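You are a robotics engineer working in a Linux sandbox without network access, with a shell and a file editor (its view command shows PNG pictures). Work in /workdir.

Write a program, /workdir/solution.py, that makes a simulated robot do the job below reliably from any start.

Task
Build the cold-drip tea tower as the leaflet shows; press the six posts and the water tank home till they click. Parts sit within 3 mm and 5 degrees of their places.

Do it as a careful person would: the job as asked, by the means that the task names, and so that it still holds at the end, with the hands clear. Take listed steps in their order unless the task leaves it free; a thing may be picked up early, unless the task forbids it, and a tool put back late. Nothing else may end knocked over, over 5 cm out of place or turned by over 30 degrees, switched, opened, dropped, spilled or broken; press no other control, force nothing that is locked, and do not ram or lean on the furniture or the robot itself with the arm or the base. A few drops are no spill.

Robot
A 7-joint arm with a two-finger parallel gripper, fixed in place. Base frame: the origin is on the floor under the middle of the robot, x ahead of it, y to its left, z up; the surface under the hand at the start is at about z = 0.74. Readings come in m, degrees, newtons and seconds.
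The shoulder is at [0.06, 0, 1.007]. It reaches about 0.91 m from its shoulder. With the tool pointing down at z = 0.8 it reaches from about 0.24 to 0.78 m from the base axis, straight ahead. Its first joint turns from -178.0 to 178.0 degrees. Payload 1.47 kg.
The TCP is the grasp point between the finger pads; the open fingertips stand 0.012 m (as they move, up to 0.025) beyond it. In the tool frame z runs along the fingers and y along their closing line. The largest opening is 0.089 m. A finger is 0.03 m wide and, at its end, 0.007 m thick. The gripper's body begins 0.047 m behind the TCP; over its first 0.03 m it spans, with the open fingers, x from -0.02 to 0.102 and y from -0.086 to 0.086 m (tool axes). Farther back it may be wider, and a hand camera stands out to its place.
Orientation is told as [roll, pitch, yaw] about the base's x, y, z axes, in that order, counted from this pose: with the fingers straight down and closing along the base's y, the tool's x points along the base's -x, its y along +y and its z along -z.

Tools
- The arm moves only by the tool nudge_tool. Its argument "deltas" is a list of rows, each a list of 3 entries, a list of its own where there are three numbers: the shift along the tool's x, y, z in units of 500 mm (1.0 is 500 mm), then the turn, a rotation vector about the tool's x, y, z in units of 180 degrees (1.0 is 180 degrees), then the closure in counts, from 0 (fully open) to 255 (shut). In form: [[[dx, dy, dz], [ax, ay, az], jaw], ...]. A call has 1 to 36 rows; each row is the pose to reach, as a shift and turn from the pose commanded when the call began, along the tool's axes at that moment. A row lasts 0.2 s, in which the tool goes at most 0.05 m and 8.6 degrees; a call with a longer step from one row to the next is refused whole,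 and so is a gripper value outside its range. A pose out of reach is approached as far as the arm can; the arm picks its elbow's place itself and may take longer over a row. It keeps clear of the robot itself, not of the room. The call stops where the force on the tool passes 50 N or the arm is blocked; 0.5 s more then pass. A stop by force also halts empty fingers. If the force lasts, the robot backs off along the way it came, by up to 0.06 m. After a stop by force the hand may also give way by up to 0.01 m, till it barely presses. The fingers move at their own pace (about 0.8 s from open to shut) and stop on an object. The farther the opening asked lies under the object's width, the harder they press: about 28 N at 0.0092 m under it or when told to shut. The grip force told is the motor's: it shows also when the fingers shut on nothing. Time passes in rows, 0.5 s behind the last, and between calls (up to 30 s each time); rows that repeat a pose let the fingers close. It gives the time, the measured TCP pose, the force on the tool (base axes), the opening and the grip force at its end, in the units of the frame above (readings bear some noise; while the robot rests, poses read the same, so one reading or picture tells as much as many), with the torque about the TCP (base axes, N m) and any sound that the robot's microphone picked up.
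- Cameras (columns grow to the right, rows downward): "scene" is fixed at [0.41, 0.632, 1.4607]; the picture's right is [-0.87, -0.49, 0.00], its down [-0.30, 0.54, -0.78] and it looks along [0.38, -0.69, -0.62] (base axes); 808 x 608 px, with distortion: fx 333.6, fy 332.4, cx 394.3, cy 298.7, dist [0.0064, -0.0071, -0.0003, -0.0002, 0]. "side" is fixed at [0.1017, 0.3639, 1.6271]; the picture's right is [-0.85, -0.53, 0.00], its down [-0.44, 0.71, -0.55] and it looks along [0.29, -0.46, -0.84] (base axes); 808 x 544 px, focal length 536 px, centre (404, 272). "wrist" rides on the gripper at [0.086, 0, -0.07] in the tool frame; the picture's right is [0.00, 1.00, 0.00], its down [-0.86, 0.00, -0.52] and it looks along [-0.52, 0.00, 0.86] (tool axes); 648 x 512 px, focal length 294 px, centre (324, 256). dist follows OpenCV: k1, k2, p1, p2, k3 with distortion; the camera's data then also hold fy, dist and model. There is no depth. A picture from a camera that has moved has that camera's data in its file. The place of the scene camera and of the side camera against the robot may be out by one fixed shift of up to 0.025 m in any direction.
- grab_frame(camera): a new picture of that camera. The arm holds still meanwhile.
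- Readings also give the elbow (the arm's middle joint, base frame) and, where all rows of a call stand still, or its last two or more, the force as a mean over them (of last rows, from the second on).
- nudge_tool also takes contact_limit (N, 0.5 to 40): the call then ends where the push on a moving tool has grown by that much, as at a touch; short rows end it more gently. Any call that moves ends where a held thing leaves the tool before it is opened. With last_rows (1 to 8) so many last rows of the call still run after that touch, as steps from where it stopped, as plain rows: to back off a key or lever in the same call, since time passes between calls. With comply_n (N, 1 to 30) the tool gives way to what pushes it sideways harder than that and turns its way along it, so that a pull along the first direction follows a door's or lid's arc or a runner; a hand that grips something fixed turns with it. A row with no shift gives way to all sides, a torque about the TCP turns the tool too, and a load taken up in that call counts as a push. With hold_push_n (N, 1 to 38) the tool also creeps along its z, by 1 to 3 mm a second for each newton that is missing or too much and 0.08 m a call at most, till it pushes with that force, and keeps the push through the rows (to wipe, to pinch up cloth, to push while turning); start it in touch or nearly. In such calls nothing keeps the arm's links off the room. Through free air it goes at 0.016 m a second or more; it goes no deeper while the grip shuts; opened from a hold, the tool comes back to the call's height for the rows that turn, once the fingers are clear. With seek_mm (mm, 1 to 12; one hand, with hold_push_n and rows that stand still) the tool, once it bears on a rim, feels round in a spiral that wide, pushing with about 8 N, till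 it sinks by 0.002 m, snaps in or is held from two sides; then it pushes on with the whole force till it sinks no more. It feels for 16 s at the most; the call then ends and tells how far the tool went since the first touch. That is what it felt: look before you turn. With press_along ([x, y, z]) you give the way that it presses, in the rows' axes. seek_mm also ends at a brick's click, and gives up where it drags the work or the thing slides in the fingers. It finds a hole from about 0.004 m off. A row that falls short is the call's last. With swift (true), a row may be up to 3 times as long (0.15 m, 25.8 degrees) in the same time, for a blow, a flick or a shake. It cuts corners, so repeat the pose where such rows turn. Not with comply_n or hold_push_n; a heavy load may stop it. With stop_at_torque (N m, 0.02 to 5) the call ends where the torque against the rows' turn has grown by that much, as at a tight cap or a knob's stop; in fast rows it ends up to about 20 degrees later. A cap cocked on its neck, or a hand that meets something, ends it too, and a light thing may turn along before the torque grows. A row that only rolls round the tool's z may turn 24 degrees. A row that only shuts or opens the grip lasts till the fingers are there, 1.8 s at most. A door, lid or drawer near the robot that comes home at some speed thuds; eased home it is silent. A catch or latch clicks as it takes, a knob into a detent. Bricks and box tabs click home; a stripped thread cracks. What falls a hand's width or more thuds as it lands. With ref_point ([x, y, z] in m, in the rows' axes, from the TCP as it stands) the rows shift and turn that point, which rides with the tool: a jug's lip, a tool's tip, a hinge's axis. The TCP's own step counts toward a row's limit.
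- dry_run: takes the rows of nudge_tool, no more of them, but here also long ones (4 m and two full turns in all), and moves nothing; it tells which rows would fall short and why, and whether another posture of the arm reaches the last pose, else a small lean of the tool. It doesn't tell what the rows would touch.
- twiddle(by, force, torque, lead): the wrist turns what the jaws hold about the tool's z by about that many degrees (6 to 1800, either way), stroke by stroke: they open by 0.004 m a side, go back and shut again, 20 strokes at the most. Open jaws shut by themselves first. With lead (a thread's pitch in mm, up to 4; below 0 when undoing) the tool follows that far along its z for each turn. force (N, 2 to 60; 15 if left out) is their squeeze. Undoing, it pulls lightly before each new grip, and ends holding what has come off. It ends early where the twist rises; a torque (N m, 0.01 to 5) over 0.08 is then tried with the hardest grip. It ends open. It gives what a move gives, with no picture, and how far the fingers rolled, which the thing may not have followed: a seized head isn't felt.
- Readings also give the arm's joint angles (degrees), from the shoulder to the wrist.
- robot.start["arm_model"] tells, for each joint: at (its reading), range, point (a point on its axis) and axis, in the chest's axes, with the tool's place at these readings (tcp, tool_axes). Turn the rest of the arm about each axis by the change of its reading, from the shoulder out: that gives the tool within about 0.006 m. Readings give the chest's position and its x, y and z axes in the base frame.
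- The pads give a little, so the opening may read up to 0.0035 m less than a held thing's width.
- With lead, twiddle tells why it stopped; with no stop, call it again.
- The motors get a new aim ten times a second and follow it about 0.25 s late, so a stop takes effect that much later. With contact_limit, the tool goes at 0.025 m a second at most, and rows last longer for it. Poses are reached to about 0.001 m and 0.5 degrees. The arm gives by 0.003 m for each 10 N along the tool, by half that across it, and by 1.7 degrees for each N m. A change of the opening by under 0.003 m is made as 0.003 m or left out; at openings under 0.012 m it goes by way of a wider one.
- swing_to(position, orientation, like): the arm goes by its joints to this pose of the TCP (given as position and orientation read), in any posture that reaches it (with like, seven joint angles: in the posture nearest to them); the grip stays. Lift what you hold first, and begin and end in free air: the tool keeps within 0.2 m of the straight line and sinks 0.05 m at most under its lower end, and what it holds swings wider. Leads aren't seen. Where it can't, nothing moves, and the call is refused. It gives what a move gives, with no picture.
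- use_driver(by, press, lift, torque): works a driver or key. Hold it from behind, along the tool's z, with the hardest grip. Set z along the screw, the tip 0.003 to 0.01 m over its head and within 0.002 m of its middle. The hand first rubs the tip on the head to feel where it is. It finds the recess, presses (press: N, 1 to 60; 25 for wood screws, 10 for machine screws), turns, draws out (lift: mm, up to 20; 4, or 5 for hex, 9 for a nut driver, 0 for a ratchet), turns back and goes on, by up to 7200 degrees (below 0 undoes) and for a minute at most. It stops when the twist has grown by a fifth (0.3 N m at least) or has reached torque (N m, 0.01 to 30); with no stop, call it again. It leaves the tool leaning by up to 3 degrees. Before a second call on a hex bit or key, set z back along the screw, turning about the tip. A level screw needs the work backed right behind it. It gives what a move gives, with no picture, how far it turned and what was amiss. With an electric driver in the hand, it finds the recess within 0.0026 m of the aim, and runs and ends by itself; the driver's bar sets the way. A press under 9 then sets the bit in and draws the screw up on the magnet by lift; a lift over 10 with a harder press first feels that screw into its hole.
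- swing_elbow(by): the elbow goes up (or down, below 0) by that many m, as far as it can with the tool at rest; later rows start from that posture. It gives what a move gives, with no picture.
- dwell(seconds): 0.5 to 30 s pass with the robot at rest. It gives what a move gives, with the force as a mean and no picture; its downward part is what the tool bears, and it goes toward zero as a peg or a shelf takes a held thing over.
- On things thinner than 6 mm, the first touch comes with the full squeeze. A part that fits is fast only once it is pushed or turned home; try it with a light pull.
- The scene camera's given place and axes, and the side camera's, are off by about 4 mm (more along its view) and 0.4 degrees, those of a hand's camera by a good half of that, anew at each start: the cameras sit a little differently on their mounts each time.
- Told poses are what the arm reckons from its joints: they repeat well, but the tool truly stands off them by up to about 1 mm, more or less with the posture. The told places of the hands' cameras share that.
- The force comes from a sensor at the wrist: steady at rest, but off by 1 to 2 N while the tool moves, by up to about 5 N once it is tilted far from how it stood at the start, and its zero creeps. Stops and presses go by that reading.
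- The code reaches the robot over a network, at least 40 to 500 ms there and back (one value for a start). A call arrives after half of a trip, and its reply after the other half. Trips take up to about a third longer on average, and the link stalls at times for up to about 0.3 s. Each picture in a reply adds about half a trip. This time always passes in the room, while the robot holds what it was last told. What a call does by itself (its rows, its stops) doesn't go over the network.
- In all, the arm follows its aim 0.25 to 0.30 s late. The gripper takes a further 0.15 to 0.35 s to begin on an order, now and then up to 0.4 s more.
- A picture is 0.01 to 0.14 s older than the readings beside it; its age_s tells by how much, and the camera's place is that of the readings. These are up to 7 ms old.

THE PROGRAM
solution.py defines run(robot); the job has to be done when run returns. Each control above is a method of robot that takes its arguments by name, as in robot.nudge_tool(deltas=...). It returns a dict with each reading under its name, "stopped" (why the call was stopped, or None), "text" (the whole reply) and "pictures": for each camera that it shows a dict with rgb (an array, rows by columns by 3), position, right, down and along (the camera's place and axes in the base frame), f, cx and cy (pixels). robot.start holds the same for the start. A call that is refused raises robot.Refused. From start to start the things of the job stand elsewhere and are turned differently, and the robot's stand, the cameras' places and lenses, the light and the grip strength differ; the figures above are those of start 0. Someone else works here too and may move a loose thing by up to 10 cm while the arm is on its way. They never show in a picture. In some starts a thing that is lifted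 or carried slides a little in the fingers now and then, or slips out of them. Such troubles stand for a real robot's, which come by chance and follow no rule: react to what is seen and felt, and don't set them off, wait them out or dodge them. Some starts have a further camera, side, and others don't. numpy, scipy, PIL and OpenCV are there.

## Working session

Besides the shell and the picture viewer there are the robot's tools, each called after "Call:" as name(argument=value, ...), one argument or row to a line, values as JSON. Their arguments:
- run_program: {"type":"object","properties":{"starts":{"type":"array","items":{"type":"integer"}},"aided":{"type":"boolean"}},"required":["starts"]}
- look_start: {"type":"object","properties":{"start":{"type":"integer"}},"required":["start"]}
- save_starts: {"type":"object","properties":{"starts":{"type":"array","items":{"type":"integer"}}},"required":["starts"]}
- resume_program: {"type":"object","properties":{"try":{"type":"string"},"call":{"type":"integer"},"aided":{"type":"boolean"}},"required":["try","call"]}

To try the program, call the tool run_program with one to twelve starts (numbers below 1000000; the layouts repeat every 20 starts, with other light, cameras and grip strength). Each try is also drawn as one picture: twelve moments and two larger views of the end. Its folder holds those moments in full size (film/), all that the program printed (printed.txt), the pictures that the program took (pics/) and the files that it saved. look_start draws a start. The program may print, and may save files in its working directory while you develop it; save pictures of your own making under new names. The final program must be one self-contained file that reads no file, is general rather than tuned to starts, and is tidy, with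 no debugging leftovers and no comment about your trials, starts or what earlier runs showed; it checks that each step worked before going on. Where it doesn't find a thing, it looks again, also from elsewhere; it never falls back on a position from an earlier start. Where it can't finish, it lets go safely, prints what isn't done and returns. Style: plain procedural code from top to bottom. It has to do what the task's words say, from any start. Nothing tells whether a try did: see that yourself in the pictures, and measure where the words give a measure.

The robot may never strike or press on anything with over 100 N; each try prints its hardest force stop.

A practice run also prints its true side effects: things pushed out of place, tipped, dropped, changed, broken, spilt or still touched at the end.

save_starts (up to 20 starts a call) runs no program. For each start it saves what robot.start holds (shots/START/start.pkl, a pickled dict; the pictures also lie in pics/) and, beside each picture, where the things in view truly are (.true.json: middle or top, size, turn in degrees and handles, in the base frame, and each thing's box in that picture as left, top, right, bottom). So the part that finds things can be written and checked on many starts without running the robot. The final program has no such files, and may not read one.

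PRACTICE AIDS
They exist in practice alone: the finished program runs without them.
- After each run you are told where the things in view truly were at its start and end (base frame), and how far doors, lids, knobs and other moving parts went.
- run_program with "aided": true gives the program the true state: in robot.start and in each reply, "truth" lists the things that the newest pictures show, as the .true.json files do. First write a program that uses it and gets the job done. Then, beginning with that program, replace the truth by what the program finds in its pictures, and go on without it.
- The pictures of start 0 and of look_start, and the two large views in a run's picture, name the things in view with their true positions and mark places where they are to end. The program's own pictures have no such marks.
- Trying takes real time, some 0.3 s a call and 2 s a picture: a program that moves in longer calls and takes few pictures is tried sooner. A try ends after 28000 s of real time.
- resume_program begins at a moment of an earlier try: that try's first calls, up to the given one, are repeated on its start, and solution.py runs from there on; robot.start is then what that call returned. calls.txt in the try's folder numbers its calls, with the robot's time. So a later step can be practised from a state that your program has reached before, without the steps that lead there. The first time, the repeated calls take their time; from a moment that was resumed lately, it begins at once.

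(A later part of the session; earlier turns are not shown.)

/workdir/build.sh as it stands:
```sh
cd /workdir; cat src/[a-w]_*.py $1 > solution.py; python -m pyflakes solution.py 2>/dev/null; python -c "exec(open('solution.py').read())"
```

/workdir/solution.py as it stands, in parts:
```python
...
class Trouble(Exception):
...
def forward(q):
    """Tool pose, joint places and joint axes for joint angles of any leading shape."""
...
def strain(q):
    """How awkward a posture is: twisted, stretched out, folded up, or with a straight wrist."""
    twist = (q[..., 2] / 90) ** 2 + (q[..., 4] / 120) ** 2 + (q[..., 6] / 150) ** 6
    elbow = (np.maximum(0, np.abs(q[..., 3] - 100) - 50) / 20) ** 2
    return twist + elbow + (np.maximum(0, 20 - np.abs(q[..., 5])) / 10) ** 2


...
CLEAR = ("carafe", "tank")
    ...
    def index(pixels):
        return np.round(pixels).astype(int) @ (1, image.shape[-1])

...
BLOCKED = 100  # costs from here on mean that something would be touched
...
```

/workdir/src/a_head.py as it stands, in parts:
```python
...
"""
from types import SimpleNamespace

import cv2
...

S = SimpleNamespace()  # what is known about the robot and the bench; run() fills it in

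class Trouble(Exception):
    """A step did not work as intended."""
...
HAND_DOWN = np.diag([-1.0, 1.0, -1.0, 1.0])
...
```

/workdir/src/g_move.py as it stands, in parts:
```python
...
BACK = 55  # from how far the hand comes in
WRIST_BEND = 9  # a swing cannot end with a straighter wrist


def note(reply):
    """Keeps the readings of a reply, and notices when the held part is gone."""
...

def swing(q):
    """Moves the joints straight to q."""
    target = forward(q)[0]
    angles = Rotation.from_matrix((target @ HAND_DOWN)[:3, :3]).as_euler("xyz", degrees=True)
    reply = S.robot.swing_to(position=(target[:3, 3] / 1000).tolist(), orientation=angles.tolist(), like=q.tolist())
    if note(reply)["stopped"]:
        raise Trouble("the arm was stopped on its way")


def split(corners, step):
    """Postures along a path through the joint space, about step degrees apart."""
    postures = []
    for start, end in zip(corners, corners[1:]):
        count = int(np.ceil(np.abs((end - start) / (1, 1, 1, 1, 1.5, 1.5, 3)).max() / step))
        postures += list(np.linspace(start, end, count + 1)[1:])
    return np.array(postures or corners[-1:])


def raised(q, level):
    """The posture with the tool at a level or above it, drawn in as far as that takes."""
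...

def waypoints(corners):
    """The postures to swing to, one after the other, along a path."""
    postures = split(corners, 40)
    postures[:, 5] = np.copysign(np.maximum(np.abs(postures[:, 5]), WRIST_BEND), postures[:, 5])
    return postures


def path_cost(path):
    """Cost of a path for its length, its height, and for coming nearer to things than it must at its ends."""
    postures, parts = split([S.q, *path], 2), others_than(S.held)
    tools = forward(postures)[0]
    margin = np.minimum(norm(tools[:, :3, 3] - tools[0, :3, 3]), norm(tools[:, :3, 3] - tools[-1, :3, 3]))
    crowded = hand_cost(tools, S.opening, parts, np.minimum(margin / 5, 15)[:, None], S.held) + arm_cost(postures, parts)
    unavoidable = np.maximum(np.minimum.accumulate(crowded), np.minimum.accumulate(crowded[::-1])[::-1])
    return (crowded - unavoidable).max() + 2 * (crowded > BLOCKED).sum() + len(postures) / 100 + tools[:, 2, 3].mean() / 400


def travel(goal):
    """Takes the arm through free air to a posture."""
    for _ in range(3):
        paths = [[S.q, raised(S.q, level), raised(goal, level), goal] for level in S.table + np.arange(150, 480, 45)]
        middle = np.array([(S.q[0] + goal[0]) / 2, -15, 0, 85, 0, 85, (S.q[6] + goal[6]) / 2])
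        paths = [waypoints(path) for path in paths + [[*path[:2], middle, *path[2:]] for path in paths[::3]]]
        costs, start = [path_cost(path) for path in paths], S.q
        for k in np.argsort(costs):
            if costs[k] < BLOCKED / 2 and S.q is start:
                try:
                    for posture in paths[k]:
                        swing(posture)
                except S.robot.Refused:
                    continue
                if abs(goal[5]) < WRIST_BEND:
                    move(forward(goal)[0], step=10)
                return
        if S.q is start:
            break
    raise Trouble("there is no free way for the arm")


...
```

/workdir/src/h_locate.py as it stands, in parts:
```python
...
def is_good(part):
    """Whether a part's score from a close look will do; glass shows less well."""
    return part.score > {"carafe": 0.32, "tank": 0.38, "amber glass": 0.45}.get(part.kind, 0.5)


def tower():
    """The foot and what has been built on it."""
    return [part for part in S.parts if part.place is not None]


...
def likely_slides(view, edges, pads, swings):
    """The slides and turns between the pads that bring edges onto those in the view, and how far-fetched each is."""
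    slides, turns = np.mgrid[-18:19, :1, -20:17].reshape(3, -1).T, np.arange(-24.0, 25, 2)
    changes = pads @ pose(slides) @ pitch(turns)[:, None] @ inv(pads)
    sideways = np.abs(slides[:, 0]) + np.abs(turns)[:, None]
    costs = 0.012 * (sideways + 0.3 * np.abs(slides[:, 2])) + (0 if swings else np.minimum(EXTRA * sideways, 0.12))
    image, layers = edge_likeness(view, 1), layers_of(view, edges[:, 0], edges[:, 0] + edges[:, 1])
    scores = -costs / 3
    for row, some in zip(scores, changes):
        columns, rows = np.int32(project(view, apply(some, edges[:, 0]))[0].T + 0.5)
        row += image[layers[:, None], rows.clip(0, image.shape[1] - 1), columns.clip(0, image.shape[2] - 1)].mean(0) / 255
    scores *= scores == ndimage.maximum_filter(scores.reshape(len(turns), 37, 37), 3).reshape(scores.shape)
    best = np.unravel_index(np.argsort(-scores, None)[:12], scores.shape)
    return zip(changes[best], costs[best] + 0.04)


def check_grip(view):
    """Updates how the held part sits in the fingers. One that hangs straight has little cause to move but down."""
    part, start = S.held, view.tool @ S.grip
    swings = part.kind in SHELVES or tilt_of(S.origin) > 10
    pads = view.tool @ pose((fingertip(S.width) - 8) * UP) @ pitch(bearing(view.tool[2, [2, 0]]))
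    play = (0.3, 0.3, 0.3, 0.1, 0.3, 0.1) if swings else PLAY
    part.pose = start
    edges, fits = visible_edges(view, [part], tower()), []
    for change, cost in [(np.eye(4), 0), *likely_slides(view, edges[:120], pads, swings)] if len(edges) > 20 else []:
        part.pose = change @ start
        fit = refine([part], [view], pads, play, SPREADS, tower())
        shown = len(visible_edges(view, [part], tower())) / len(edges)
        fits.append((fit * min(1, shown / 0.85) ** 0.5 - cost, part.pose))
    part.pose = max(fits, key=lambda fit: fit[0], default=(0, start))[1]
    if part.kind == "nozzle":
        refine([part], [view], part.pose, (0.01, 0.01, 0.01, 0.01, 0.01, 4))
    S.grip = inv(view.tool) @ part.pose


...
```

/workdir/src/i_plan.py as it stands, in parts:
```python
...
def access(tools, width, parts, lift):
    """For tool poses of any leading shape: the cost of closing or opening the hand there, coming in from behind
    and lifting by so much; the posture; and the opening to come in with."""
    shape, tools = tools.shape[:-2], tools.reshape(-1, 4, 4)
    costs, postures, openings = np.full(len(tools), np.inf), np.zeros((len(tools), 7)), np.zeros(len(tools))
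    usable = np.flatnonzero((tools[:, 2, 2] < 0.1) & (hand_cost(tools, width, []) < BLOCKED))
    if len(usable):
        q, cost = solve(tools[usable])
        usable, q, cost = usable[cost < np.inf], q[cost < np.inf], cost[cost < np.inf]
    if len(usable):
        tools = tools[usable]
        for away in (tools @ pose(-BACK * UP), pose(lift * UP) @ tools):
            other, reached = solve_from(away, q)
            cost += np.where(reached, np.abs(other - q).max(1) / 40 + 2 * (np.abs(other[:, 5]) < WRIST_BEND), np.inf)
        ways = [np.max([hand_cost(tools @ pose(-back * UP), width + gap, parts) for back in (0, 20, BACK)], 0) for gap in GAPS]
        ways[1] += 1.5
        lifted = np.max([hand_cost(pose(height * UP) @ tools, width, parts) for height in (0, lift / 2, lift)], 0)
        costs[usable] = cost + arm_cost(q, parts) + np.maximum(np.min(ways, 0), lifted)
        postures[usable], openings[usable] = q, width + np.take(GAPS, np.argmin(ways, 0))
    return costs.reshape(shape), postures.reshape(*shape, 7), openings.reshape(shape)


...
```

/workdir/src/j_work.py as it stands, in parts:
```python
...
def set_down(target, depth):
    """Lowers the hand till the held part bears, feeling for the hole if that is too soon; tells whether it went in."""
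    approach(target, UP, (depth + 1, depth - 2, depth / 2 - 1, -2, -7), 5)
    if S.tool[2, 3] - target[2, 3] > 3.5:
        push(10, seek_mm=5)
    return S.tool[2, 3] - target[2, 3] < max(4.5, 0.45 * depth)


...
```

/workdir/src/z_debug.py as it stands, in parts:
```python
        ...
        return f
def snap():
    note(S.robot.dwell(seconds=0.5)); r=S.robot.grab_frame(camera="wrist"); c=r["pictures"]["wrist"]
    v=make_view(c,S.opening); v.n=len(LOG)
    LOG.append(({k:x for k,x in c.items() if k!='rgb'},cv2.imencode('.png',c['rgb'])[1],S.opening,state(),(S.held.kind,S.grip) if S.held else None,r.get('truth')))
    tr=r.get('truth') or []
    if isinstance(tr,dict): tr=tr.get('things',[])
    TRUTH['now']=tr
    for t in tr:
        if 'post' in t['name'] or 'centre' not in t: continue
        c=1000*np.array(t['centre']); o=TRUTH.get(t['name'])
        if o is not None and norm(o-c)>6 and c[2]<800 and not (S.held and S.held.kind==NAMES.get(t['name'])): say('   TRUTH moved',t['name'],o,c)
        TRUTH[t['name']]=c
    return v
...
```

```bash
cd /workdir && python - <<'EOF'
import re
def sub(f,a,b):
    s=open(f).read(); assert a in s,(f,a); open(f,'w').write(s.replace(a,b))
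f='src/h_locate.py'
sub(f,'np.minimum(EXTRA * sideways, 0.12)','np.minimum(0.03 * sideways, 0.12)')
sub(f,'if swings else PLAY','if swings else (0.15, 0.3, 0.7, 0.1, 0.1, 0.1)')
sub(f,'play, SPREADS, tower())','play, (3, 2, 1.4, 1), tower())')
sub(f,'{"carafe": 0.32, "tank": 0.38, "amber glass": 0.45}.get(part.kind, 0.5)','(0.32 if part.kind in CLEAR else 0.41)')
f='src/g_move.py'
sub(f,'WRIST_BEND = 9  # a swing cannot end with a straighter wrist\n','')
s=open(f).read()
a=s.index('def swing(q):'); b=s.index('def split(')
s=s[:a]+'''def swing(q):
    """Moves the joints straight to q, in shorter swings where a long one is refused."""
    target = forward(q)[0]
    angles = Rotation.from_matrix((target @ HAND_DOWN)[:3, :3]).as_euler("xyz", degrees=True)
    try:
        reply = S.robot.swing_to(position=(target[:3, 3] / 1000).tolist(), orientation=angles.tolist(), like=q.tolist())
    except S.robot.Refused:
        if np.abs(q - S.q).max() < 12 or depth == 0:
            raise
        swing((S.q + q) / 2, depth - 1)
        return swing(q, depth - 1)
    if note(reply)["stopped"]:
        raise Trouble("the arm was stopped on its way")


'''+s[b:]
s=s.replace('def swing(q):','def swing(q, halvings=3):').replace('np.abs(q - S.q).max() < 12 or depth == 0','not halvings').replace('depth - 1','halvings - 1')
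a=s.index('def waypoints('); b=s.index('def path_cost(')
s=s[:a]+s[b:]
a=s.index('def travel('); b=s.index('def snap(')
s=s[:a]+'''def travel(goal):
    """Takes the arm through free air to a posture, by the best way that the robot accepts."""
    for choice in range(3):
        paths = [[S.q, raised(S.q, level), raised(goal, level), goal] for level in S.table + np.arange(150, 480, 45)]
        middle = np.array([(S.q[0] + goal[0]) / 2, -15, 0, 85, 0, 85, (S.q[6] + goal[6]) / 2])
        paths = [split(path, 40) for path in paths + [[*path[:2], middle, *path[2:]] for path in paths[::3]]]
        cost, path = sorted(zip(map(path_cost, paths), paths), key=lambda option: option[0])[choice]
        if cost > BLOCKED / 2:
            break
        with suppress(S.robot.Refused):
            for posture in path:
                swing(posture)
            return
    raise Trouble("there is no free way for the arm")


'''+s[b:]
open(f,'w').write(s)
sub('src/i_plan.py',' + 2 * (np.abs(other[:, 5]) < WRIST_BEND)',' + strain(other) / 4')
sub('src/a_head.py','from types import SimpleNamespace\n','import warnings\nfrom contextlib import suppress\nfrom types import SimpleNamespace\n')
sub('src/a_head.py','S = SimpleNamespace()','warnings.filterwarnings("ignore", "Gimbal lock")  # any of the equal sets of angles will do\n\nS = SimpleNamespace()')
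sub('src/j_work.py','seek_mm=5','seek_mm=6')
EOF
sh build.sh src/z_debug.py; sed -n '/^def swing/,/^def split/p' solution.py; cat runs/015_start65/log.txt | cut -c1-200 | head -150
```

```text
def swing(q, halvings=3):
    """Moves the joints straight to q, in shorter swings where a long one is refused."""
    target = forward(q)[0]
    angles = Rotation.from_matrix((target @ HAND_DOWN)[:3, :3]).as_euler("xyz", degrees=True)
    try:
        reply = S.robot.swing_to(position=(target[:3, 3] / 1000).tolist(), orientation=angles.tolist(), like=q.tolist())
    except S.robot.Refused:
        if not halvings:
            raise
        swing((S.q + q) / 2, halvings - 1)
        return swing(q, halvings - 1)
    if note(reply)["stopped"]:
        raise Trouble("the arm was stopped on its way")


def split(corners, step):
 136 inspect thick post 0.54->0.57 moved 0.7 tilt 0 [434. 240. 807.] [21, 22] ERR [-0.9  0.4  1.2] tilt 0/0
 161 inspect thick post 0.52->0.57 moved 0.7 tilt 0 [429. 292. 807.] [23, 24] ERR [-1.4  1.   1.4] tilt 0/0
 187 inspect thick post 0.49->0.57 moved 0.7 tilt 0 [423. 344. 807.] [25, 26] ERR [-1.9  0.8  1.4] tilt 0/0
 230 inspect thin post 0.56->0.57 moved 0.5 tilt 0 [373. 286. 801.] [27, 28] ERR [-1.   0.2  1.7] tilt 0/0
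 259 inspect thin post 0.54->0.59 moved 0.6 tilt 0 [368. 338. 801.] [29, 30] ERR [-1.3  1.   1.5] tilt 0/0
 312 inspect amber glass 0.54->0.49 moved 0.8 tilt 83 [ 675. -125.  767.] [31, 32] ERR [-0.4  1.4 -0.9] tilt 83/85
 342 inspect carafe 0.41->0.49 moved 0.4 tilt 0 [342. 461. 773.] [33, 34] ERR [-1.1  0.2  1. ] tilt 0/0
 347 stock table 740.7 [-1.6  3.5  0.1  0.1  0.1 -0.1] foot 0.80 large 0.68 small 0.71 lid 0.63 thick 0.57 thick 0.57 thick 0.57 thin  0.59 thin  0.57 thin  0.59 infus 0.67 nozzl 0.72 tank 0.56 dish 0
 347 == carafe (call 118)
 355 inspect carafe 0.49->0.49 moved 0.3 tilt 0 [342. 461. 773.] [35, 36] ERR [-0.9  0.2  1.1] tilt 0/0
 357 plan carafe cost 0.9 tilt 0 open 75 [ 59.  27.  -0. 112.  -0.  41. -16.] 
 366   approach [20  6  0] False off [0.  0.8 0.8] 0.3 F [-0.4, -0.1, -0.4]
 374  took: v37 fit 0.65/0.61 shift [-0.5 -0.4 -0.1] w 52.5
 388  grip v38 fits [6.3 6.1 4.3 4.3 4.5] change [-1.2 -0.1  0.1] [ 0.  -0.5  0. ] ERR [-2.1  0.4  1.5] tilt 1/1
 388  tower v38 True fits 0.79 0.79 change [-0.3  0.1] 0.01 ERR [-2.   1.6  0.7] tilt 0/0
 390   approach [14] False off [ 0.2  0.3 13.6] 0.2 F [-0.2, 0.0, -1.2]
 398  grip v39 fits [6.9 6.8 5.2 4.8 4.6] change [-0.3 -0.   0.2] [ 0. -0.  0.] ERR [-2.6  0.9  0.7] tilt 0/0
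 398  tower v39 True fits 0.69 0.69 change [-0.  -0.1] 0.00 ERR [-2.   1.5  0.7] tilt 0/0
 408    #159 nudge_tool stop: stopped in row 2: the force on the tool changed by as much as was asked; the commanded pose now lies on the ro | heard None F [0.2, -0.6, -0.1] w 0.0525
 408   approach [ 8.   5.   2.5 -2.  -7. ] True off [ 0.1 -0.   2.9] 0.2 F [0.2, -0.6, -0.1]
 413    TRUTH moved small carafe [500.  47. 807.] [500.  46. 794.]
 413  tower v40 True fits 0.74 0.74 change [-0.1  0. ] -0.05 ERR [-2.1  1.5  0.7] tilt 0/0
 414  seat True True fits 0.53 0.53 [ 0.6  0.4 -0.2  0.1  0.1  0. ] ERR [-2.6  0.9  0.6] tilt 0/0
 414 == thick post (call 163)
 417 plan thick post cost 2.0 tilt 15 open 43 [ 26.   9.   0. 127.  18.  50.  59.] 
 426 inspect thick post 0.57->0.60 moved 0.4 tilt 0 [434. 241. 807.] [41, 42] ERR [-1.   0.6  1.6] tilt 0/0
 428 plan thick post cost 2.0 tilt 15 open 43 [ 27.   4.   0. 135.  23.  40.  85.] 
 441   approach [20  6  0] False off [-0.9 -0.1 -0.1] 0.2 F [-0.2, 0.0, 0.0]
 448  took: v43 fit 0.82/0.84 shift [0.4 0.5 0. ] w 20.9
 452  grip v44 fits [6.9 6.8 6.7 7.  5.7] change [ 0.7 -0.2  0.1] [ 0.1  0.3 -0. ] ERR [-0.7  2.7  2.1] tilt 0/1
 452  tower v44 True fits 0.56 0.68 change [ 0.6 -0.3] -0.04 ERR [-1.5  1.2  0.7] tilt 0/0
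 454   approach [17.2] False off [-0.1  0.1 17.1] 0.3 F [-0.3, 0.2, -0.4]
 461  grip v45 fits [7.3 7.3 7.7 5.1 5.3] change [ 0.3 -0.1  0.1] [ 0.   0.2 -0. ] ERR [-1.4  2.8  1.2] tilt 0/0
 461  tower v45 True fits 0.49 0.55 change [-0.2  0. ] 0.15 ERR [-1.6  1.2  0.7] tilt 0/0
 471    #202 nudge_tool stop: stopped in row 4: the force on the tool changed by as much as was asked; the commanded pose now lies on the ro | heard None F [-0.3, 0.3, 0.0] w 0.0209
 471   approach [11.2  8.2  4.1 -2.  -7. ] True off [0.2 0.4 0.9] 0.2 F [-0.3, 0.3, 0.0]
 473    #203 nudge_tool stop: None | heard snap F [-6.8, 0.0, 19.2] w 0.0209
 473   push 19.5 {} moved [ 1.   0.2 -1.4] F [-6.8, 0.0, 19.2] 
 476   push 2 {} moved [-0.5  0.   0.1] F [0.7, 2.8, 1.9] 
 480  tower v46 True fits 0.63 0.66 change [ 0.  -0.1] -0.10 ERR [-1.6  1.1  0.7] tilt 0/0
 480  seat True True fits 0.76 0.73 [ 0.8 -0.1 -1.3  0.2  0.7 -0. ] ERR [-1.1  2.6  0.2] tilt 1/0
 480 == thick post (call 208)
 483 plan thick post cost 1.9 tilt 15 open 43 [ 44.  16.  -0. 115. -13.  59. -39.] 
 491 inspect thick post 0.57->0.56 moved 0.4 tilt 0 [429. 292. 807.] [47, 48] ERR [-1.3  1.2  1.8] tilt 0/0
 494 plan thick post cost 1.8 tilt 15 open 43 [ 44.  17.  -0. 115. -13.  59. -39.] 
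 501   approach [20  6  0] False off [ 0.1 -0.2  0.5] 0.1 F [-0.1, 0.4, -0.3]
 508  took: v49 fit 0.82/0.84 shift [-0.   0.  -0.1] w 20.9
 515  grip v50 fits [7.5 7.4 6.3 5.8 6.1] change [0.1 0.2 0.1] [-0.2  0.1  0.1] ERR [-1.8  1.2  2.2] tilt 0/0
 515  tower v50 True fits 0.60 0.67 change [0.1 0.6] 0.07 ERR [-1.5  1.8  0.7] tilt 0/0
 517   approach [17.2] False off [-0.6  0.5 16.6] 0.1 F [-0.2, 0.1, -0.3]
 522  grip v51 fits [7.6 7.6 5.3 5.5 5.7] change [-0.4  0.   0.1] [-0.1 -0.2  0. ] ERR [-1.7  0.9  2.7] tilt 0/0
 522  tower v51 True fits 0.55 0.56 change [-0.3 -0.3] -0.05 ERR [-1.8  1.5  0.7] tilt 0/0
 531    #248 nudge_tool stop: stopped in row 5: the force on the tool changed by as much as was asked; the commanded pose now lies on the ro | heard None F [2.5, -1.6, -0.1] w 0.0209
 531   approach [11.2  8.2  4.1 -2.  -7. ] True off [ 0.3 -0.   1.8] 0.2 F [2.5, -1.6, -0.1]
 533    #249 nudge_tool stop: None | heard snap F [-4.5, -3.1, 20.3] w 0.0209
 533   push 19.5 {} moved [ 0.9 -0.3 -1.6] F [-4.5, -3.1, 20.3] 
 535   push 2 {} moved [-0.5  0.   0.1] F [3.6, -2.5, 1.0] 
 539  tower v52 True fits 0.65 0.69 change [0.3 0.3] -0.10 ERR [-1.5  0.8  0.7] tilt 0/0
 539  seat True True fits 0.71 0.71 [ 0.7  0.1 -0.3 -0.1  0.3  0. ] ERR [-1.9  0.8  1.3] tilt 0/0
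 539 == thick post (call 254)
 542 plan thick post cost 1.5 tilt 15 open 43 [ 40.  24.   0. 104.   7.  66.  22.] 
 551 inspect thick post 0.57->0.56 moved 0.2 tilt 0 [423. 344. 807.] [53, 54] ERR [-1.9  0.9  1.3] tilt 0/0
 553 plan thick post cost 1.5 tilt 15 open 43 [ 40.  24.   0. 104.   7.  66.  22.] 
 560   approach [20  6  0] False off [-0.5  0.6  0.1] 0.2 F [-0.3, 0.2, -0.3]
 567  took: v55 fit 0.79/0.82 shift [-0.3 -0.3  0. ] w 20.9
 575  grip v56 fits [7.3 7.3 8.3 7.1 4.7] change [1.6 0.  0.5] [-0.1  2.4  0. ] ERR [-3.4  2.6  0.3] tilt 2/0
 576  tower v56 True fits 0.75 0.78 change [-0.3 -0.1] 0.02 ERR [-1.8  0.7  0.7] tilt 0/0
 578   approach [17.2] False off [-0.1  0.2 17.5] 0.4 F [-0.4, 0.3, -0.6]
 583  grip v57 fits [8.3 8.1 7.  4.9 4.5] change [ 0.2 -0.  -0.1] [-0.   0.1  0. ] ERR [-3.   2.6 -0.3] tilt 0/2
 583  tower v57 True fits 0.74 0.75 change [ 0.3 -0.1] 0.11 ERR [-1.5  0.6  0.7] tilt 0/0
 592    #295 nudge_tool stop: stopped in row 3: the force on the tool changed by as much as was asked; the commanded pose now lies on the ro | heard None F [-0.2, 0.2, -0.6] w 0.0209
 592   approach [11.2  8.2  4.1 -2.  -7. ] True off [ 0.2 -0.   8.2] 0.2 F [-0.2, 0.2, -0.6]
 616   push 10 {'seek_mm': 5} moved [ -2.9   3.7 -10.4] F [-3.3, -3.3, 9.1] []
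 619    #297 nudge_tool stop: None | heard snap F [-9.0, -4.8, 20.5] w 0.0209
 619   push 19.5 {} moved [ 0.9 -1.4 -1.5] F [-9.0, -4.8, 20.5] 
 622   push 2 {} moved [-0.4  0.5  0.1] F [-0.2, -4.7, 3.2] 
 628  tower v58 True fits 0.72 0.70 change [-0.2  0.4] 0.15 ERR [-1.7  1.   0.7] tilt 0/0
 628  seat True True fits 0.84 0.83 [ 0.5 -0.1 -1.  -0.   0.6 -0. ] ERR [-2.4  2.3  0.6] tilt 1/0
 628 == large shelf (call 302)
 635 inspect large shelf 0.68->0.69 moved 0.8 tilt 0 [562. 250. 748.] [59, 60] ERR [-1.8  1.3  0.9] tilt 0/0
 636 plan large shelf cost 1.2 tilt 0 open 50 [ 31.  37.  -0.  99.  -0.  44. -54.] 
 645   approach [20  6  0] False off [-0.7 -0.1  0.2] 0.1 F [-0.3, 0.3, -0.4]
 651  took: v61 fit 0.91/0.89 shift [ 0.1 -1.1  0.1] w 28.1
 659  grip v62 fits [8.6 8.6 7.6 4.8 4.7] change [-0.2 -0.1 -0.1] [ 0.  -0.1 -0. ] ERR [-1.5  0.1  0.1] tilt 0/0
 659  tower v62 True fits 0.66 0.74 change [ 0.5 -0.8] 0.09 ERR [-1.2  0.2  0.7] tilt 0/0
 663   approach [20.2] False off [-0.3  0.6 20. ] 0.4 F [-0.3, 0.1, -0.9]
 671  grip v63 fits [8.9 8.9 7.4 5.1 3.6] change [-0.   0.   0.1] [ 0.  0. -0.] ERR [-1.2 -0.3  0.5] tilt 0/0
 671  tower v63 True fits 0.69 0.75 change [ 0.1 -0.1] -0.04 ERR [-1.2  0.1  0.7] tilt 0/0
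 685    #343 nudge_tool stop: stopped in row 3: the force on the tool changed by as much as was asked; the commanded pose now lies on the ro | heard None F [-0.6, -0.2, 0.2] w 0.0281
 685   approach [14.2 11.2  5.6 -2.  -7. ] True off [ 0.5  0.3 -0.8] 0.2 F [-0.6, -0.2, 0.2]
 689  tower v64 True fits 0.73 0.79 change [-0.3  0.6] 0.02 ERR [-1.5  0.7  0.7] tilt 0/0
 690  seat True True fits 0.77 0.77 [ 0.1 -0.3 -1.   0.   0.   0.1] ERR [-1.5  0.1 -0.2] tilt 0/0
 690 == amber glass (call 347)
 704 inspect amber glass 0.49->0.47 moved 0.8 tilt 84 [ 675. -125.  767.] [65, 66] ERR [-0.9  1.  -0.4] tilt 84/85
 706 plan amber glass cost 7.6 tilt 90 open 74 [-12.  42.   0.  90.   6.  44. 134.] 
 718   approach [20  6  0] False off [-0.   0.6 -0.7] 0.3 F [-1.8, 0.2, 2.2]
 726  took: v67 fit 0.57/0.55 shift [ 1.   0.4 -0.1] w 51.6
 738  grip v68 fits [2.8 5.5 5.7 4.8 3.7] change [-3.2  0.3 -0.3] [0.  4.3 0.2] ERR [-1.1  2.4  2.2] tilt 4/7
 738  tower v68 True fits 0.81 0.81 change [ 0.7 -0.1] 0.03 ERR [-0.8  0.6  0.7] tilt 0/0
 740   approach [29.2] False off [ 0.1  0.7 29.4] 0.4 F [-0.2, 0.3, -1.1]
 746  grip v69 fits [5.8 6.1 5.8 5.2 5.1] change [-0.1 -0.1 -0. ] [0.  0.1 0. ] ERR [-0.9  2.2  3.2] tilt 0/3
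 746  tower v69 True fits 0.73 0.74 change [0.1 0.8] 0.13 ERR [-0.6  1.4  0.7] tilt 0/0
 759    #399 nudge_tool stop: stopped in row 5: the force on the tool changed by as much as was asked; the commanded pose now lies on the ro | heard None F [-0.1, 0.2, 0.5] w 0.0516
 759   approach [23.2 20.2 10.1 -2.  -7. ] True off [ 0.4 -0.1  2.3] 0.2 F [-0.1, 0.2, 0.5]
 763  tower v70 True fits 0.64 0.78 change [ 0.2 -1.8] -0.08 ERR [-0.4 -0.4  0.7] tilt 0/0
 764  seat True True fits 0.58 0.59 [ 0.3 -0.2 -0.2  0.3 -0.2  0. ] ERR [-0.1 -0.1  0.9] tilt 0/0
 764 == infuser (call 403)
 772 inspect infuser 0.67->0.66 moved 0.3 tilt 0 [ 345. -391.  764.] [71, 72] ERR [-0.5  1.6  1.7] tilt 0/0
 773 plan infuser cost 2.4 tilt 0 open 76 [-54.  17.  -0. 125.  -0.  38.  -9.] 
 781   approach [20  6  0] False off [-0.2 -0.6  0.7] 0.4 F [0.1, 0.3, -0.3]
 786  took: v73 fit 0.79/0.75 shift [-0.2  0.3  0. ] w 53.9
 793  grip v74 fits [7.3 7.3 3.5 4.6 4.4] change [ 0.2 -0.1  0.3] [-0.  -0.2 -0. ] ERR [-1.4  1.6  0.7] tilt 0/0
 793  tower v74 True fits 0.78 0.63 change [-0.6  1.5] -0.09 ERR [-1.   1.2  0.7] tilt 0/0
 795   approach [42.4] False off [ 0.1 -0.7 42.4] 0.1 F [-0.2, 0.4, -0.7]
 801  grip v75 fits [7.4 7.4 4.8 5.6 4.3] change [ 0.  0. -0.] [-0. -0.  0.] ERR [-1.6  1.   0.8] tilt 0/0
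 801  tower v75 True fits 0.78 0.69 change [-0.5 -0.1] 0.01 ERR [-1.5  1.1  0.7] tilt 0/0
 812    #446 nudge_tool stop: stopped in row 5: the force on the tool changed by as much as was asked; the commanded pose now lies on the ro | heard None F [-0.2, 0.4, 0.0] w 0.0539
 812   approach [36.4 33.4 16.7 -2.  -7. ] True off [ 1.   0.2 -0.9] 0.2 F [-0.2, 0.4, 0.0]
 817  tower v76 True fits 0.82 0.75 change [ 0.  -0.1] -0.01 ERR [-1.5  1.   0.7] tilt 0/0
 817  seat True True fits 0.78 0.78 [ 0.  -0.2 -0.6 -0.  -0.2  0. ] ERR [-1.4  1.1  0.6] tilt 0/0
 817 == dish (call 450)
 826 inspect dish 0.79->0.78 moved 0.5 tilt 0 [ 445. -391.  749.] [77, 78] ERR [-0.8  1.7  0.9] tilt 0/0
 828 plan dish cost 2.2 tilt 0 open 76 [-45.  31.  -0. 110.  -0.  40. -15.] 
 838   approach [20  6  0] False off [-1.  -0.2  0.1] 0.2 F [-0.3, 0.5, -0.4]
 844  took: v79 fit 0.76/0.83 shift [-0.3  0.1 -0.1] w 53.6
 852  grip v80 fits [6.6 6.6 5.3 3.9 4.6] change [ 0.7 -0.1  0.3] [ 0.   0.2 -0. ] ERR [-1.8  0.8  0.1] tilt 0/0
 853  tower v80 True fits 0.77 0.71 change [-0.   0.1] -0.03 ERR [-1.5  1.1  0.7] tilt 0/0
 857   approach [14.3] False off [ 0.5  0.4 15.4] 0.1 F [-0.4, 0.6, -0.7]
 863  grip v81 fits [7.8 7.8 5.7 5.1 6.2] change [ 0.4  0.  -0.1] [-0.  -0.6  0. ] ERR [-1.8  0.8  0.3] tilt 1/0
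 863  tower v81 True fits 0.74 0.72 change [-0.1 -0.3] 0.02 ERR [-1.6  0.8  0.7] tilt 0/0
 877    #494 nudge_tool stop: stopped in row 4: the force on the tool changed by as much as was asked; the commanded pose now lies on the ro | heard None F [-0.2, 0.6, 0.5] w 0.0536
 877   approach [ 8.3  5.3  2.6 -2.  -7. ] True off [ 0.4  0.  -0.8] 0.1 F [-0.2, 0.6, 0.5]
 882  tower v82 True fits 0.81 0.74 change [-0.3  0.3] 0.02 ERR [-1.8  1.1  0.7] tilt 0/0
 883  seat True True fits 0.78 0.78 [ 0.7 -0.4 -0.3  0.2  0.3  0. ] ERR [-1.6  0.7  0.5] tilt 0/0
 883 == thin post (call 498)
 885 plan thin post cost 3.1 tilt 15 open 37 [ 41.   7.  -0. 130. -10.  56. -28.] 
 892 inspect thin post 0.59->0.62 moved 0.7 tilt 0 [378. 235. 801.] [83, 84] ERR [-1.6  0.6  1.8] tilt 0/0
 895 plan thin post cost 3.1 tilt 15 open 37 [ 41.   7.  -0. 130. -10.  56. -28.] 
 901   approach [20  6  0] False off [-0.4  0.5 -0.2] 0.4 F [-0.5, 0.5, -0.2]
 908  took: v85 fit 0.79/0.84 shift [ 0.2 -0.2 -0.1] w 14.8
 913  grip v86 fits [6.5 7.3 7.4 7.  6.5] change [0.1 0.  1.2] [-0.1  0.   0. ] ERR [-1.4  0.4  1.2] tilt 0/1
 913  tower v86 True fits 0.71 0.81 change [ 0.8 -0.5] 0.03 ERR [-1.   0.6  0.7] tilt 0/0
 916   approach [17.6] False off [-0.2 -0.1 17.9] 0.3 F [-0.3, 0.4, -0.4]
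 922  grip v87 fits [7.4 7.4 7.6 7.3 6.8] change [ 0.1 -0.   0. ] [-0.   0.1  0. ] ERR [-1.4 -0.2  0.9] tilt 0/0
 922  tower v87 True fits 0.71 0.77 change [-0.2 -0.4] -0.02 ERR [-1.2  0.2  0.7] tilt 0/0
 939    #537 nudge_tool stop: stopped in row 4: the force on the tool changed by as much as was asked; the commanded pose now lies on the ro | heard None F [-0.3, 0.0, 0.3] w 0.0148
 939   approach [11.6  8.6  4.3 -2.  -7. ] True off [-0.2  0.3  0.6] 0.2 F [-0.3, 0.0, 0.3]
 943    #538 nudge_tool stop: None | heard snap F [-5.6, -2.2, 20.1] w 0.0148
 943   push 19.5 {} moved [ 1.3 -0.1 -1.2] F [-5.6, -2.2, 20.1] 
 947   push 2 {} moved [-1.1 -0.3 -0.4] F [1.3, -1.4, 2.3] 
```

Call:
run_program(
  starts=[90,80,82,91,93,95],
  aided=true,
)

```text
start 90: the program ran to its end; ended at 1544 s after 970 calls; force stops 0; side effects: none; picture: runs/018_start90/film.png
truly, at the start (base frame, m): tower foot middle [0.403, 0.441, 0.751], turned 68.0 degrees; small carafe middle [0.174, 0.38, 0.779], turned -25.0 degrees; large oak shelf middle [0.247, 0.638, 0.747], turned -58.0 degrees; amber brewing glass middle [0.74, 0.342, 0.765], turned -55.0 degrees; steel infuser middle [0.577, 0.014, 0.763], turned -53.0 degrees; drip dish middle [0.378, 0.155, 0.748], turned -67.0 degrees; small oak shelf middle [0.517, 0.189, 0.747], turned -40.0 degrees; drip nozzle middle [0.823, 0.363, 0.753], turned 109.0 degrees; tank lid middle [0.246, 0.28, 0.753], turned -174.0 degrees; thick post middle [0.098, 0.558, 0.808], turned -51.0 degrees; thick post middle [0.13, 0.517, 0.808], turned -51.0 degrees; thick post middle [0.163, 0.477, 0.808], turned -51.0 degrees; thin post middle [0.054, 0.523, 0.8], turned -51.0 degrees; thin post middle [0.087, 0.483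, 0.8], turned -51.0 degrees; thin post middle [0.119, 0.442, 0.8], turned -51.0 degrees; water tank middle [0.524, 0.194, 0.784], turned -4.0 degrees
truly, at the end (base frame, m): tower foot middle [0.403, 0.441, 0.751], turned 68.0 degrees; small carafe middle [0.403, 0.44, 0.794], turned -18.0 degrees; large oak shelf middle [0.417, 0.451, 0.868], turned -52.0 degrees; amber brewing glass middle [0.404, 0.44, 0.888], turned 131.0 degrees; steel infuser middle [0.405, 0.44, 0.911], turned -30.0 degrees; drip dish middle [0.405, 0.44, 0.936], turned -69.0 degrees; small oak shelf middle [0.393, 0.444, 0.965], turned 68.0 degrees; drip nozzle middle [0.4, 0.436, 0.972], turned -45.0 degrees; tank lid middle [0.405, 0.439, 1.058], turned 148.0 degrees; thick post middle [0.456, 0.482, 0.812], turned -74.0 degrees; thick post middle [0.34, 0.466, 0.812], turned -44.0 degrees; thick post middle [0.412, 0.373, 0.812], turned 1.0 degrees; thin post middle [0.41, 0.395, 0.917], turned 136.0 degrees; thin post middle [0.361, 0.458, 0.917], turned -29.0 degrees; thin post middle [0.44, 0.469, 0.917], turned -149.0 degrees; water tank middle [0.404, 0.44, 1.016], turned -78.0 degrees
The tower is built.
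real time 1549

start 80: the program ran to its end; ended at 2654 s after 1735 calls; force stops 0; side effects: none; picture: runs/018_start80/film.png
truly, at the start (base frame, m): tower foot middle [0.421, -0.123, 0.751], turned 174.0 degrees; small carafe middle [0.271, -0.059, 0.779], turned 133.0 degrees; large oak shelf middle [0.541, 0.153, 0.747], turned 16.0 degrees; amber brewing glass middle [0.599, -0.298, 0.775], turned -60.0 degrees; steel infuser middle [0.354, -0.485, 0.763], turned 58.0 degrees; drip dish middle [0.442, -0.498, 0.748], turned 6.0 degrees; small oak shelf middle [0.397, -0.311, 0.747], turned 137.0 degrees; drip nozzle middle [0.233, -0.514, 0.761], turned 136.0 degrees; tank lid middle [0.272, -0.224, 0.753], turned 180.0 degrees; thick post middle [0.333, 0.198, 0.808], turned -82.0 degrees; thick post middle [0.34, 0.146, 0.808], turned -82.0 degrees; thick post middle [0.347, 0.095, 0.808], turned -82.0 degrees; thin post middle [0.277, 0.19, 0.8], turned -82.0 degrees; thin post middle [0.284, 0.138, 0.8], turned -82.0 degrees; thin post middle [0.292, 0.087, 0.8], turned -82.0 degrees; water tank middle [0.267, -0.371, 0.769], turned -26.0 degrees
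truly, at the end (base frame, m): tower foot middle [0.421, -0.123, 0.751], turned 174.0 degrees; small carafe middle [0.422, -0.124, 0.794], turned 87.0 degrees; large oak shelf middle [0.438, -0.116, 0.868], turned -66.0 degrees; amber brewing glass middle [0.422, -0.123, 0.888], turned -17.0 degrees; steel infuser middle [0.423, -0.122, 0.911], turned 96.0 degrees; drip dish middle [0.423, -0.123, 0.936], turned 15.0 degrees; small oak shelf middle [0.421, -0.135, 0.965], turned 174.0 degrees; drip nozzle middle [0.428, -0.127, 0.972], turned 53.0 degrees; tank lid middle [0.423, -0.123, 1.058], turned -169.0 degrees; thick post middle [0.484, -0.096, 0.812], turned 179.0 degrees; thick post middle [0.414, -0.191, 0.812], turned 166.0 degrees; thick post middle [0.366, -0.083, 0.812], turned 152.0 degrees; thin post middle [0.464, -0.104, 0.917], turned -133.0 degrees; thin post middle [0.385, -0.096, 0.917], turned 1.0 degrees; thin post middle [0.417, -0.169, 0.917], turned 96.0 degrees; water tank middle [0.423, -0.124, 1.016], turned -106.0 degrees
Trying again: the thick post slipped out of the fingers.
Trying again: the hand met something on its way to the thick post.
Trying again: the hand met something on its way to the thick post.
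Trying again: the hand met something on its way to the thick post.
Trying again: the hand met something on its way to the thick post.
Trying again: the hand met something on its way to the thick post.
Trying again: the hand met something on its way to the thick post.
Trying again: the thin post slipped out of the fingers.
Trying again: the nozzle slipped out of the fingers.
Trying again: the hand met something on its way to the nozzle.
Trying again: the hand met something on its way to the nozzle.
Trying again: the hand met something on its way to the nozzle.
Trying again: the hand met something on its way to the nozzle.
Trying again: the hand met something on its way to the nozzle.
The tower is built.
real time 2590

start 82: the program ran to its end; ended at 1225 s after 870 calls; force stops 0; side effects: none; picture: runs/018_start82/film.png
truly, at the start (base frame, m): tower foot middle [0.472, -0.045, 0.751], turned 8.0 degrees; small carafe middle [0.287, 0.271, 0.779], turned 88.0 degrees; large oak shelf middle [0.555, 0.258, 0.747], turned -161.0 degrees; amber brewing glass middle [0.739, -0.332, 0.775], turned 64.0 degrees; steel infuser middle [0.482, -0.475, 0.763], turned -135.0 degrees; drip dish middle [0.376, -0.362, 0.748], turned 89.0 degrees; small oak shelf middle [0.441, -0.248, 0.747], turned 167.0 degrees; drip nozzle middle [0.662, -0.336, 0.761], turned 14.0 degrees; tank lid middle [0.302, -0.251, 0.753], turned -165.0 degrees; thick post middle [0.405, 0.302, 0.808], turned -90.0 degrees; thick post middle [0.405, 0.25, 0.808], turned -90.0 degrees; thick post middle [0.405, 0.198, 0.808], turned -90.0 degrees; thin post middle [0.349, 0.302, 0.8], turned -90.0 degrees; thin post middle [0.349, 0.25, 0.8], turned -90.0 degrees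; thin post middle [0.349, 0.198, 0.8], turned -90.0 degrees; water tank middle [0.482, -0.277, 0.768], turned 64.0 degrees
truly, at the end (base frame, m): tower foot middle [0.472, -0.045, 0.751], turned 8.0 degrees; small carafe middle [0.473, -0.046, 0.794], turned -24.0 degrees; large oak shelf middle [0.458, -0.057, 0.868], turned 128.0 degrees; amber brewing glass middle [0.472, -0.047, 0.888], turned 162.0 degrees; steel infuser middle [0.472, -0.047, 0.911], turned -97.0 degrees; drip dish middle [0.472, -0.047, 0.936], turned 126.0 degrees; small oak shelf middle [0.463, -0.054, 0.965], turned 128.0 degrees; drip nozzle middle [0.473, -0.053, 0.972], turned 2.0 degrees; tank lid middle [0.473, -0.048, 1.058], turned -88.0 degrees; thick post middle [0.418, -0.087, 0.812], turned -148.0 degrees; thick post middle [0.535, -0.071, 0.812], turned -112.0 degrees; thick post middle [0.463, 0.022, 0.812], turned -97.0 degrees; thin post middle [0.515, -0.063, 0.917], turned -142.0 degrees; thin post middle [0.436, -0.074, 0.917], turned 38.0 degrees; thin post middle [0.466, -0.001, 0.917], turned -67.0 degrees; water tank middle [0.472, -0.048, 1.016], turned 52.0 degrees
The tower is built.
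real time 1313

start 91: the program ran to its end; ended at 1316 s after 876 calls; force stops 0; side effects: none; picture: runs/018_start91/film.png
truly, at the start (base frame, m): tower foot middle [0.522, 0.003, 0.751], turned -173.0 degrees; small carafe middle [0.248, -0.132, 0.779], turned 39.0 degrees; large oak shelf middle [0.535, 0.283, 0.747], turned 124.0 degrees; amber brewing glass middle [0.296, -0.004, 0.775], turned 53.0 degrees; steel infuser middle [0.408, -0.408, 0.763], turned 82.0 degrees; drip dish middle [0.262, -0.444, 0.748], turned -100.0 degrees; small oak shelf middle [0.406, -0.262, 0.747], turned 87.0 degrees; drip nozzle middle [0.349, -0.161, 0.761], turned -120.0 degrees; tank lid middle [0.364, 0.094, 0.753], turned 42.0 degrees; thick post middle [0.302, 0.296, 0.808], turned -72.0 degrees; thick post middle [0.318, 0.247, 0.808], turned -72.0 degrees; thick post middle [0.333, 0.197, 0.808], turned -72.0 degrees; thin post middle [0.249, 0.279, 0.8], turned -72.0 degrees; thin post middle [0.264, 0.23, 0.8], turned -72.0 degrees; thin post middle [0.28, 0.18, 0.8], turned -72.0 degrees; water tank middle [0.614, -0.341, 0.769], turned -172.0 degrees
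truly, at the end (base frame, m): tower foot middle [0.522, 0.003, 0.751], turned -173.0 degrees; small carafe middle [0.523, 0.003, 0.794], turned 16.0 degrees; large oak shelf middle [0.507, 0.011, 0.868], turned 67.0 degrees; amber brewing glass middle [0.523, 0.003, 0.888], turned 0.0 degrees; steel infuser middle [0.523, 0.004, 0.911], turned 135.0 degrees; drip dish middle [0.524, 0.004, 0.936], turned -38.0 degrees; small oak shelf middle [0.525, -0.007, 0.965], turned -173.0 degrees; drip nozzle middle [0.519, 0.001, 0.972], turned -54.0 degrees; tank lid middle [0.524, 0.006, 1.058], turned 36.0 degrees; thick post middle [0.46, 0.03, 0.812], turned 160.0 degrees; thick post middle [0.53, -0.064, 0.812], turned 174.0 degrees; thick post middle [0.577, 0.044, 0.812], turned -157.0 degrees; thin post middle [0.481, 0.022, 0.917], turned -20.0 degrees; thin post middle [0.528, -0.042, 0.917], turned 6.0 degrees; thin post middle [0.56, 0.031, 0.917], turned -126.0 degrees; water tank middle [0.524, 0.005, 1.016], turned 94.0 degrees
Trying again: the thick post slipped out of the fingers.
Trying again: the large shelf is no longer where it was.
Trying again: the thin post slipped out of the fingers.
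The tower is built.
real time 1350

start 93: the program ran to its end; ended at 1323 s after 957 calls; force stops 0; side effects: none; picture: runs/018_start93/film.png
truly, at the start (base frame, m): tower foot middle [0.473, 0.449, 0.751], turned 141.0 degrees; small carafe middle [0.223, 0.395, 0.779], turned 20.0 degrees; large oak shelf middle [0.254, 0.591, 0.747], turned 28.0 degrees; amber brewing glass middle [0.743, 0.332, 0.775], turned 119.0 degrees; steel infuser middle [0.766, 0.065, 0.763], turned 145.0 degrees; drip dish middle [0.679, 0.134, 0.748], turned -80.0 degrees; small oak shelf middle [0.464, 0.141, 0.747], turned 138.0 degrees; drip nozzle middle [0.823, 0.368, 0.761], turned 136.0 degrees; tank lid middle [0.315, 0.268, 0.753], turned 178.0 degrees; thick post middle [0.093, 0.534, 0.808], turned -36.0 degrees; thick post middle [0.135, 0.504, 0.808], turned -36.0 degrees; thick post middle [0.177, 0.473, 0.808], turned -36.0 degrees; thin post middle [0.06, 0.489, 0.8], turned -36.0 degrees; thin post middle [0.102, 0.459, 0.8], turned -36.0 degrees; thin post middle [0.144, 0.428, 0.8], turned -36.0 degrees; water tank middle [0.616, 0.23, 0.769], turned -149.0 degrees
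truly, at the end (base frame, m): tower foot middle [0.473, 0.449, 0.751], turned 141.0 degrees; small carafe middle [0.473, 0.449, 0.794], turned 41.0 degrees; large oak shelf middle [0.466, 0.466, 0.868], turned 21.0 degrees; amber brewing glass middle [0.472, 0.449, 0.888], turned 95.0 degrees; steel infuser middle [0.471, 0.449, 0.911], turned 152.0 degrees; drip dish middle [0.471, 0.449, 0.943], turned 107.0 degrees; small oak shelf middle [0.464, 0.44, 0.965], turned 141.0 degrees; drip nozzle middle [0.474, 0.453, 0.972], turned 144.0 degrees; tank lid middle [0.471, 0.449, 1.058], turned -102.0 degrees; thick post middle [0.448, 0.513, 0.812], turned -60.0 degrees; thick post middle [0.54, 0.439, 0.812], turned -121.0 degrees; thick post middle [0.43, 0.396, 0.812], turned -136.0 degrees; thin post middle [0.518, 0.442, 0.917], turned 46.0 degrees; thin post middle [0.443, 0.413, 0.917], turned -119.0 degrees; thin post middle [0.456, 0.492, 0.917], turned 18.0 degrees; water tank middle [0.471, 0.449, 1.016], turned 119.0 degrees
Trying again: the fingers did not close on the large shelf.
Trying again: the dish slipped out of the fingers.
Trying again: there is no way to take the dish.
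Trying again: the thin post slipped out of the fingers.
The tower is built.
real time 1372

start 95: the program ran to its end; ended at 1670 s after 1014 calls; force stops 0; side effects: none; picture: runs/018_start95/film.png
truly, at the start (base frame, m): tower foot middle [0.226, 0.36, 0.751], turned 147.0 degrees; small carafe middle [-0.093, 0.618, 0.779], turned 107.0 degrees; large oak shelf middle [0.279, 0.62, 0.747], turned 146.0 degrees; amber brewing glass middle [0.601, 0.085, 0.775], turned -141.0 degrees; steel infuser middle [0.689, 0.401, 0.763], turned -87.0 degrees; drip dish middle [0.541, -0.008, 0.748], turned -40.0 degrees; small oak shelf middle [0.486, 0.223, 0.747], turned 34.0 degrees; drip nozzle middle [0.463, 0.087, 0.761], turned -44.0 degrees; tank lid middle [0.323, 0.212, 0.753], turned -165.0 degrees; thick post middle [0.047, 0.599, 0.808], turned -44.0 degrees; thick post middle [0.084, 0.563, 0.808], turned -44.0 degrees; thick post middle [0.121, 0.526, 0.808], turned -44.0 degrees; thin post middle [0.008, 0.559, 0.8], turned -44.0 degrees; thin post middle [0.045, 0.523, 0.8], turned -44.0 degrees; thin post middle [0.082, 0.486, 0.8], turned -44.0 degrees; water tank middle [0.407, 0.313, 0.769], turned 144.0 degrees
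truly, at the end (base frame, m): tower foot middle [0.226, 0.358, 0.751], turned 148.0 degrees; small carafe middle [0.226, 0.359, 0.794], turned 135.0 degrees; large oak shelf middle [0.217, 0.344, 0.868], turned 148.0 degrees; amber brewing glass middle [0.226, 0.36, 0.888], turned -98.0 degrees; steel infuser middle [0.226, 0.36, 0.911], turned 16.0 degrees; drip dish middle [0.227, 0.361, 0.936], turned 17.0 degrees; small oak shelf middle [0.221, 0.37, 0.965], turned 28.0 degrees; drip nozzle middle [0.229, 0.356, 0.972], turned 32.0 degrees; tank lid middle [0.226, 0.361, 1.058], turned -107.0 degrees; thick post middle [0.294, 0.356, 0.812], turned -153.0 degrees; thick post middle [0.19, 0.301, 0.812], turned -21.0 degrees; thick post middle [0.194, 0.418, 0.812], turned -61.0 degrees; thin post middle [0.205, 0.4, 0.917], turned 88.0 degrees; thin post middle [0.202, 0.32, 0.917], turned 118.0 degrees; thin post middle [0.272, 0.357, 0.917], turned -167.0 degrees; water tank middle [0.226, 0.361, 1.016], turned -47.0 degrees
The tower is built.
real time 1621
```

```bash
cd /workdir; awk '/== dish/{p=1} /== thin post/{p=0} p' runs/018_start93/log.txt | cut -c1-230; grep -n "large shelf" runs/018_start93/log.txt | head -20 | cut -c1-200
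```

```text
 781 == dish (call 485)
 786 inspect dish 0.79->0.77 moved 0.4 tilt 0 [678. 133. 748.] [84, 85] ERR [-1.2 -0.8 -0.3] tilt 0/0
 788 plan dish cost 2.2 tilt 0 open 76 [12. 45.  0. 85. -0. 50. 12.] 
 795   approach [20  6  0] False off [ 0.   0.2 -0.2] 0.6 F [0.1, 0.1, 0.3]
 799  took: v86 fit 0.74/0.79 shift [ 0.3  0.4 -0.1] w 53.0
 801    #507 swing_to stop: the held thing left the tool; the commanded pose is now the measured one | heard thud F [-0.1, -0.2, 0.4] w 0.0401
 803 PRINT Trying again: the dish slipped out of the fingers.
 803 == dish (call 509)
 805    TRUTH moved drip dish [679. 134. 748.] [667. 207. 748.]
 805    TRUTH moved water tank [616. 230. 769.] [615. 244. 769.]
 808 inspect dish 0.77->0.53 moved 73.6 tilt 171 [666. 206. 747.] [87, 88] ERR [-1.1 -0.9 -1.3] tilt 171/180
 809 plan dish cost inf tilt 165 open 0 [0. 0. 0. 0. 0. 0. 0.] 
 809 PRINT Trying again: there is no way to take the dish.
 809 == dish (call 515)
 816 inspect tank 0.49->0.46 moved 13.3 tilt 90 [616. 242. 769.] [89, 90] ERR [-1.  -0.5 -0.2] tilt 90/90
 825 plan tank cost 15.9 tilt 90 open 80 [ 16.  33.   5. 112.  54.  18.   4.] ('REST', array([596.1,  92.8, 769.1]), np.float64(89.99999999999999))
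 835   approach [20  6  0] False off [-0.1  0.7 -0.2] 0.1 F [0.1, -0.4, 0.1]
 841  took: v91 fit 0.51/0.46 shift [-0.2  1.   0.1] w 58.1
 849  grip v92 fits [4.3 5.  3.8 4.2 3.2] change [ 0.7 -0.4  2.1] [-0.   2.5 -0. ] ERR [-0.2  1.4 -0.2] tilt 88/88
 850   approach [22] False off [-1.  -0.3 21.5] 0.3 F [0.0, -0.2, -0.6]
 857    #549 nudge_tool stop: stopped in row 4: the force on the tool changed by as much as was asked; the commanded pose now lies on the ro | heard None F [-0.5, 0.0, 1.0] w 0.0575
 857   approach [  8   2  -4 -10] True off [ 0.2 -0.  -0.5] 0.2 F [-0.5, 0.0, 1.0]
 859 == dish (call 551)
 862    TRUTH moved water tank [596.  56. 814.] [593.  57. 769.]
 866 inspect dish 0.53->0.60 moved 4.6 tilt 0 [666. 206. 742.] [93, 94] ERR [-0.8 -0.7 -5.8] tilt 0/180
 867 plan dish cost 4.4 tilt 0 open 76 [ 19.  47.  -0.  82.   0.  51. -26.] 
 873   approach [20  6  0] False off [ 0.1  0.2 -0.1] 0.3 F [0.1, -0.1, 0.3]
 877  took: v95 fit 0.49/0.64 shift [-0.1  0.1 -0. ] w 53.0
 882  grip v96 fits [2.3 5.  4.6 5.3 5.3] change [ 0.9 -0.4  3.8] [-0. -0. -0.] ERR [ 0.   0.7 -5.6] tilt 0/180
 882  tower v96 True fits 0.69 0.69 change [-0.7  0.4] -0.12 ERR [-1.4 -0.2 -0.1] tilt 0/0
 884   approach [14.3] False off [-0.8  0.7 15.1] 0.3 F [0.4, -0.2, -0.5]
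 890  grip v97 fits [5.1 5.3 5.2 4.4 6. ] change [-0.1 -0.2  0.2] [ 0. -0. -0.] ERR [-0.9  0.3 -6.1] tilt 0/180
 890  tower v97 True fits 0.67 0.72 change [-0.3 -0.1] 0.00 ERR [-1.6 -0.3 -0.1] tilt 0/0
 901    #591 nudge_tool stop: stopped in row 5: the force on the tool changed by as much as was asked; the commanded pose now lies on the ro | heard None F [-0.2, -0.2, 1.1] w 0.0527
 901   approach [ 8.3  5.3  2.6 -2.  -7. ] True off [0.5 0.3 0.5] 0.1 F [-0.2, -0.2, 1.1]
 905  tower v98 True fits 0.71 0.72 change [ 0.3 -0. ] 0.06 ERR [-1.3 -0.3 -0.1] tilt 0/0
 905  seat True True fits 0.67 0.70 [ 0.8 -0.3  0.3  0.1  0.4 -0. ] ERR [-0.1  0.3 -6.7] tilt 0/180
80: 580 == large shelf (call 315)
81: 588 inspect large shelf 0.65->0.65 moved 0.3 tilt 0 [262. 576. 747.] [63, 64] ERR [-0.4  0.1  0.4] tilt 0/0
82: 588 plan large shelf cost 1.2 tilt 0 open 50 [ 74.  48.  -0.  80.   0.  52. -44.] 
84: 601 PRINT Trying again: the fingers did not close on the large shelf.
85: 601 == large shelf (call 337)
87: 611 inspect large shelf 0.65->0.67 moved 55.7 tilt 0 [277. 522. 747.] [66, 67] ERR [-0.1 -0.7  0.1] tilt 0/0
88: 612 plan large shelf cost 1.5 tilt 0 open 50 [ 71.  39.  -0.  96.   0.  45. -47.] 
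```

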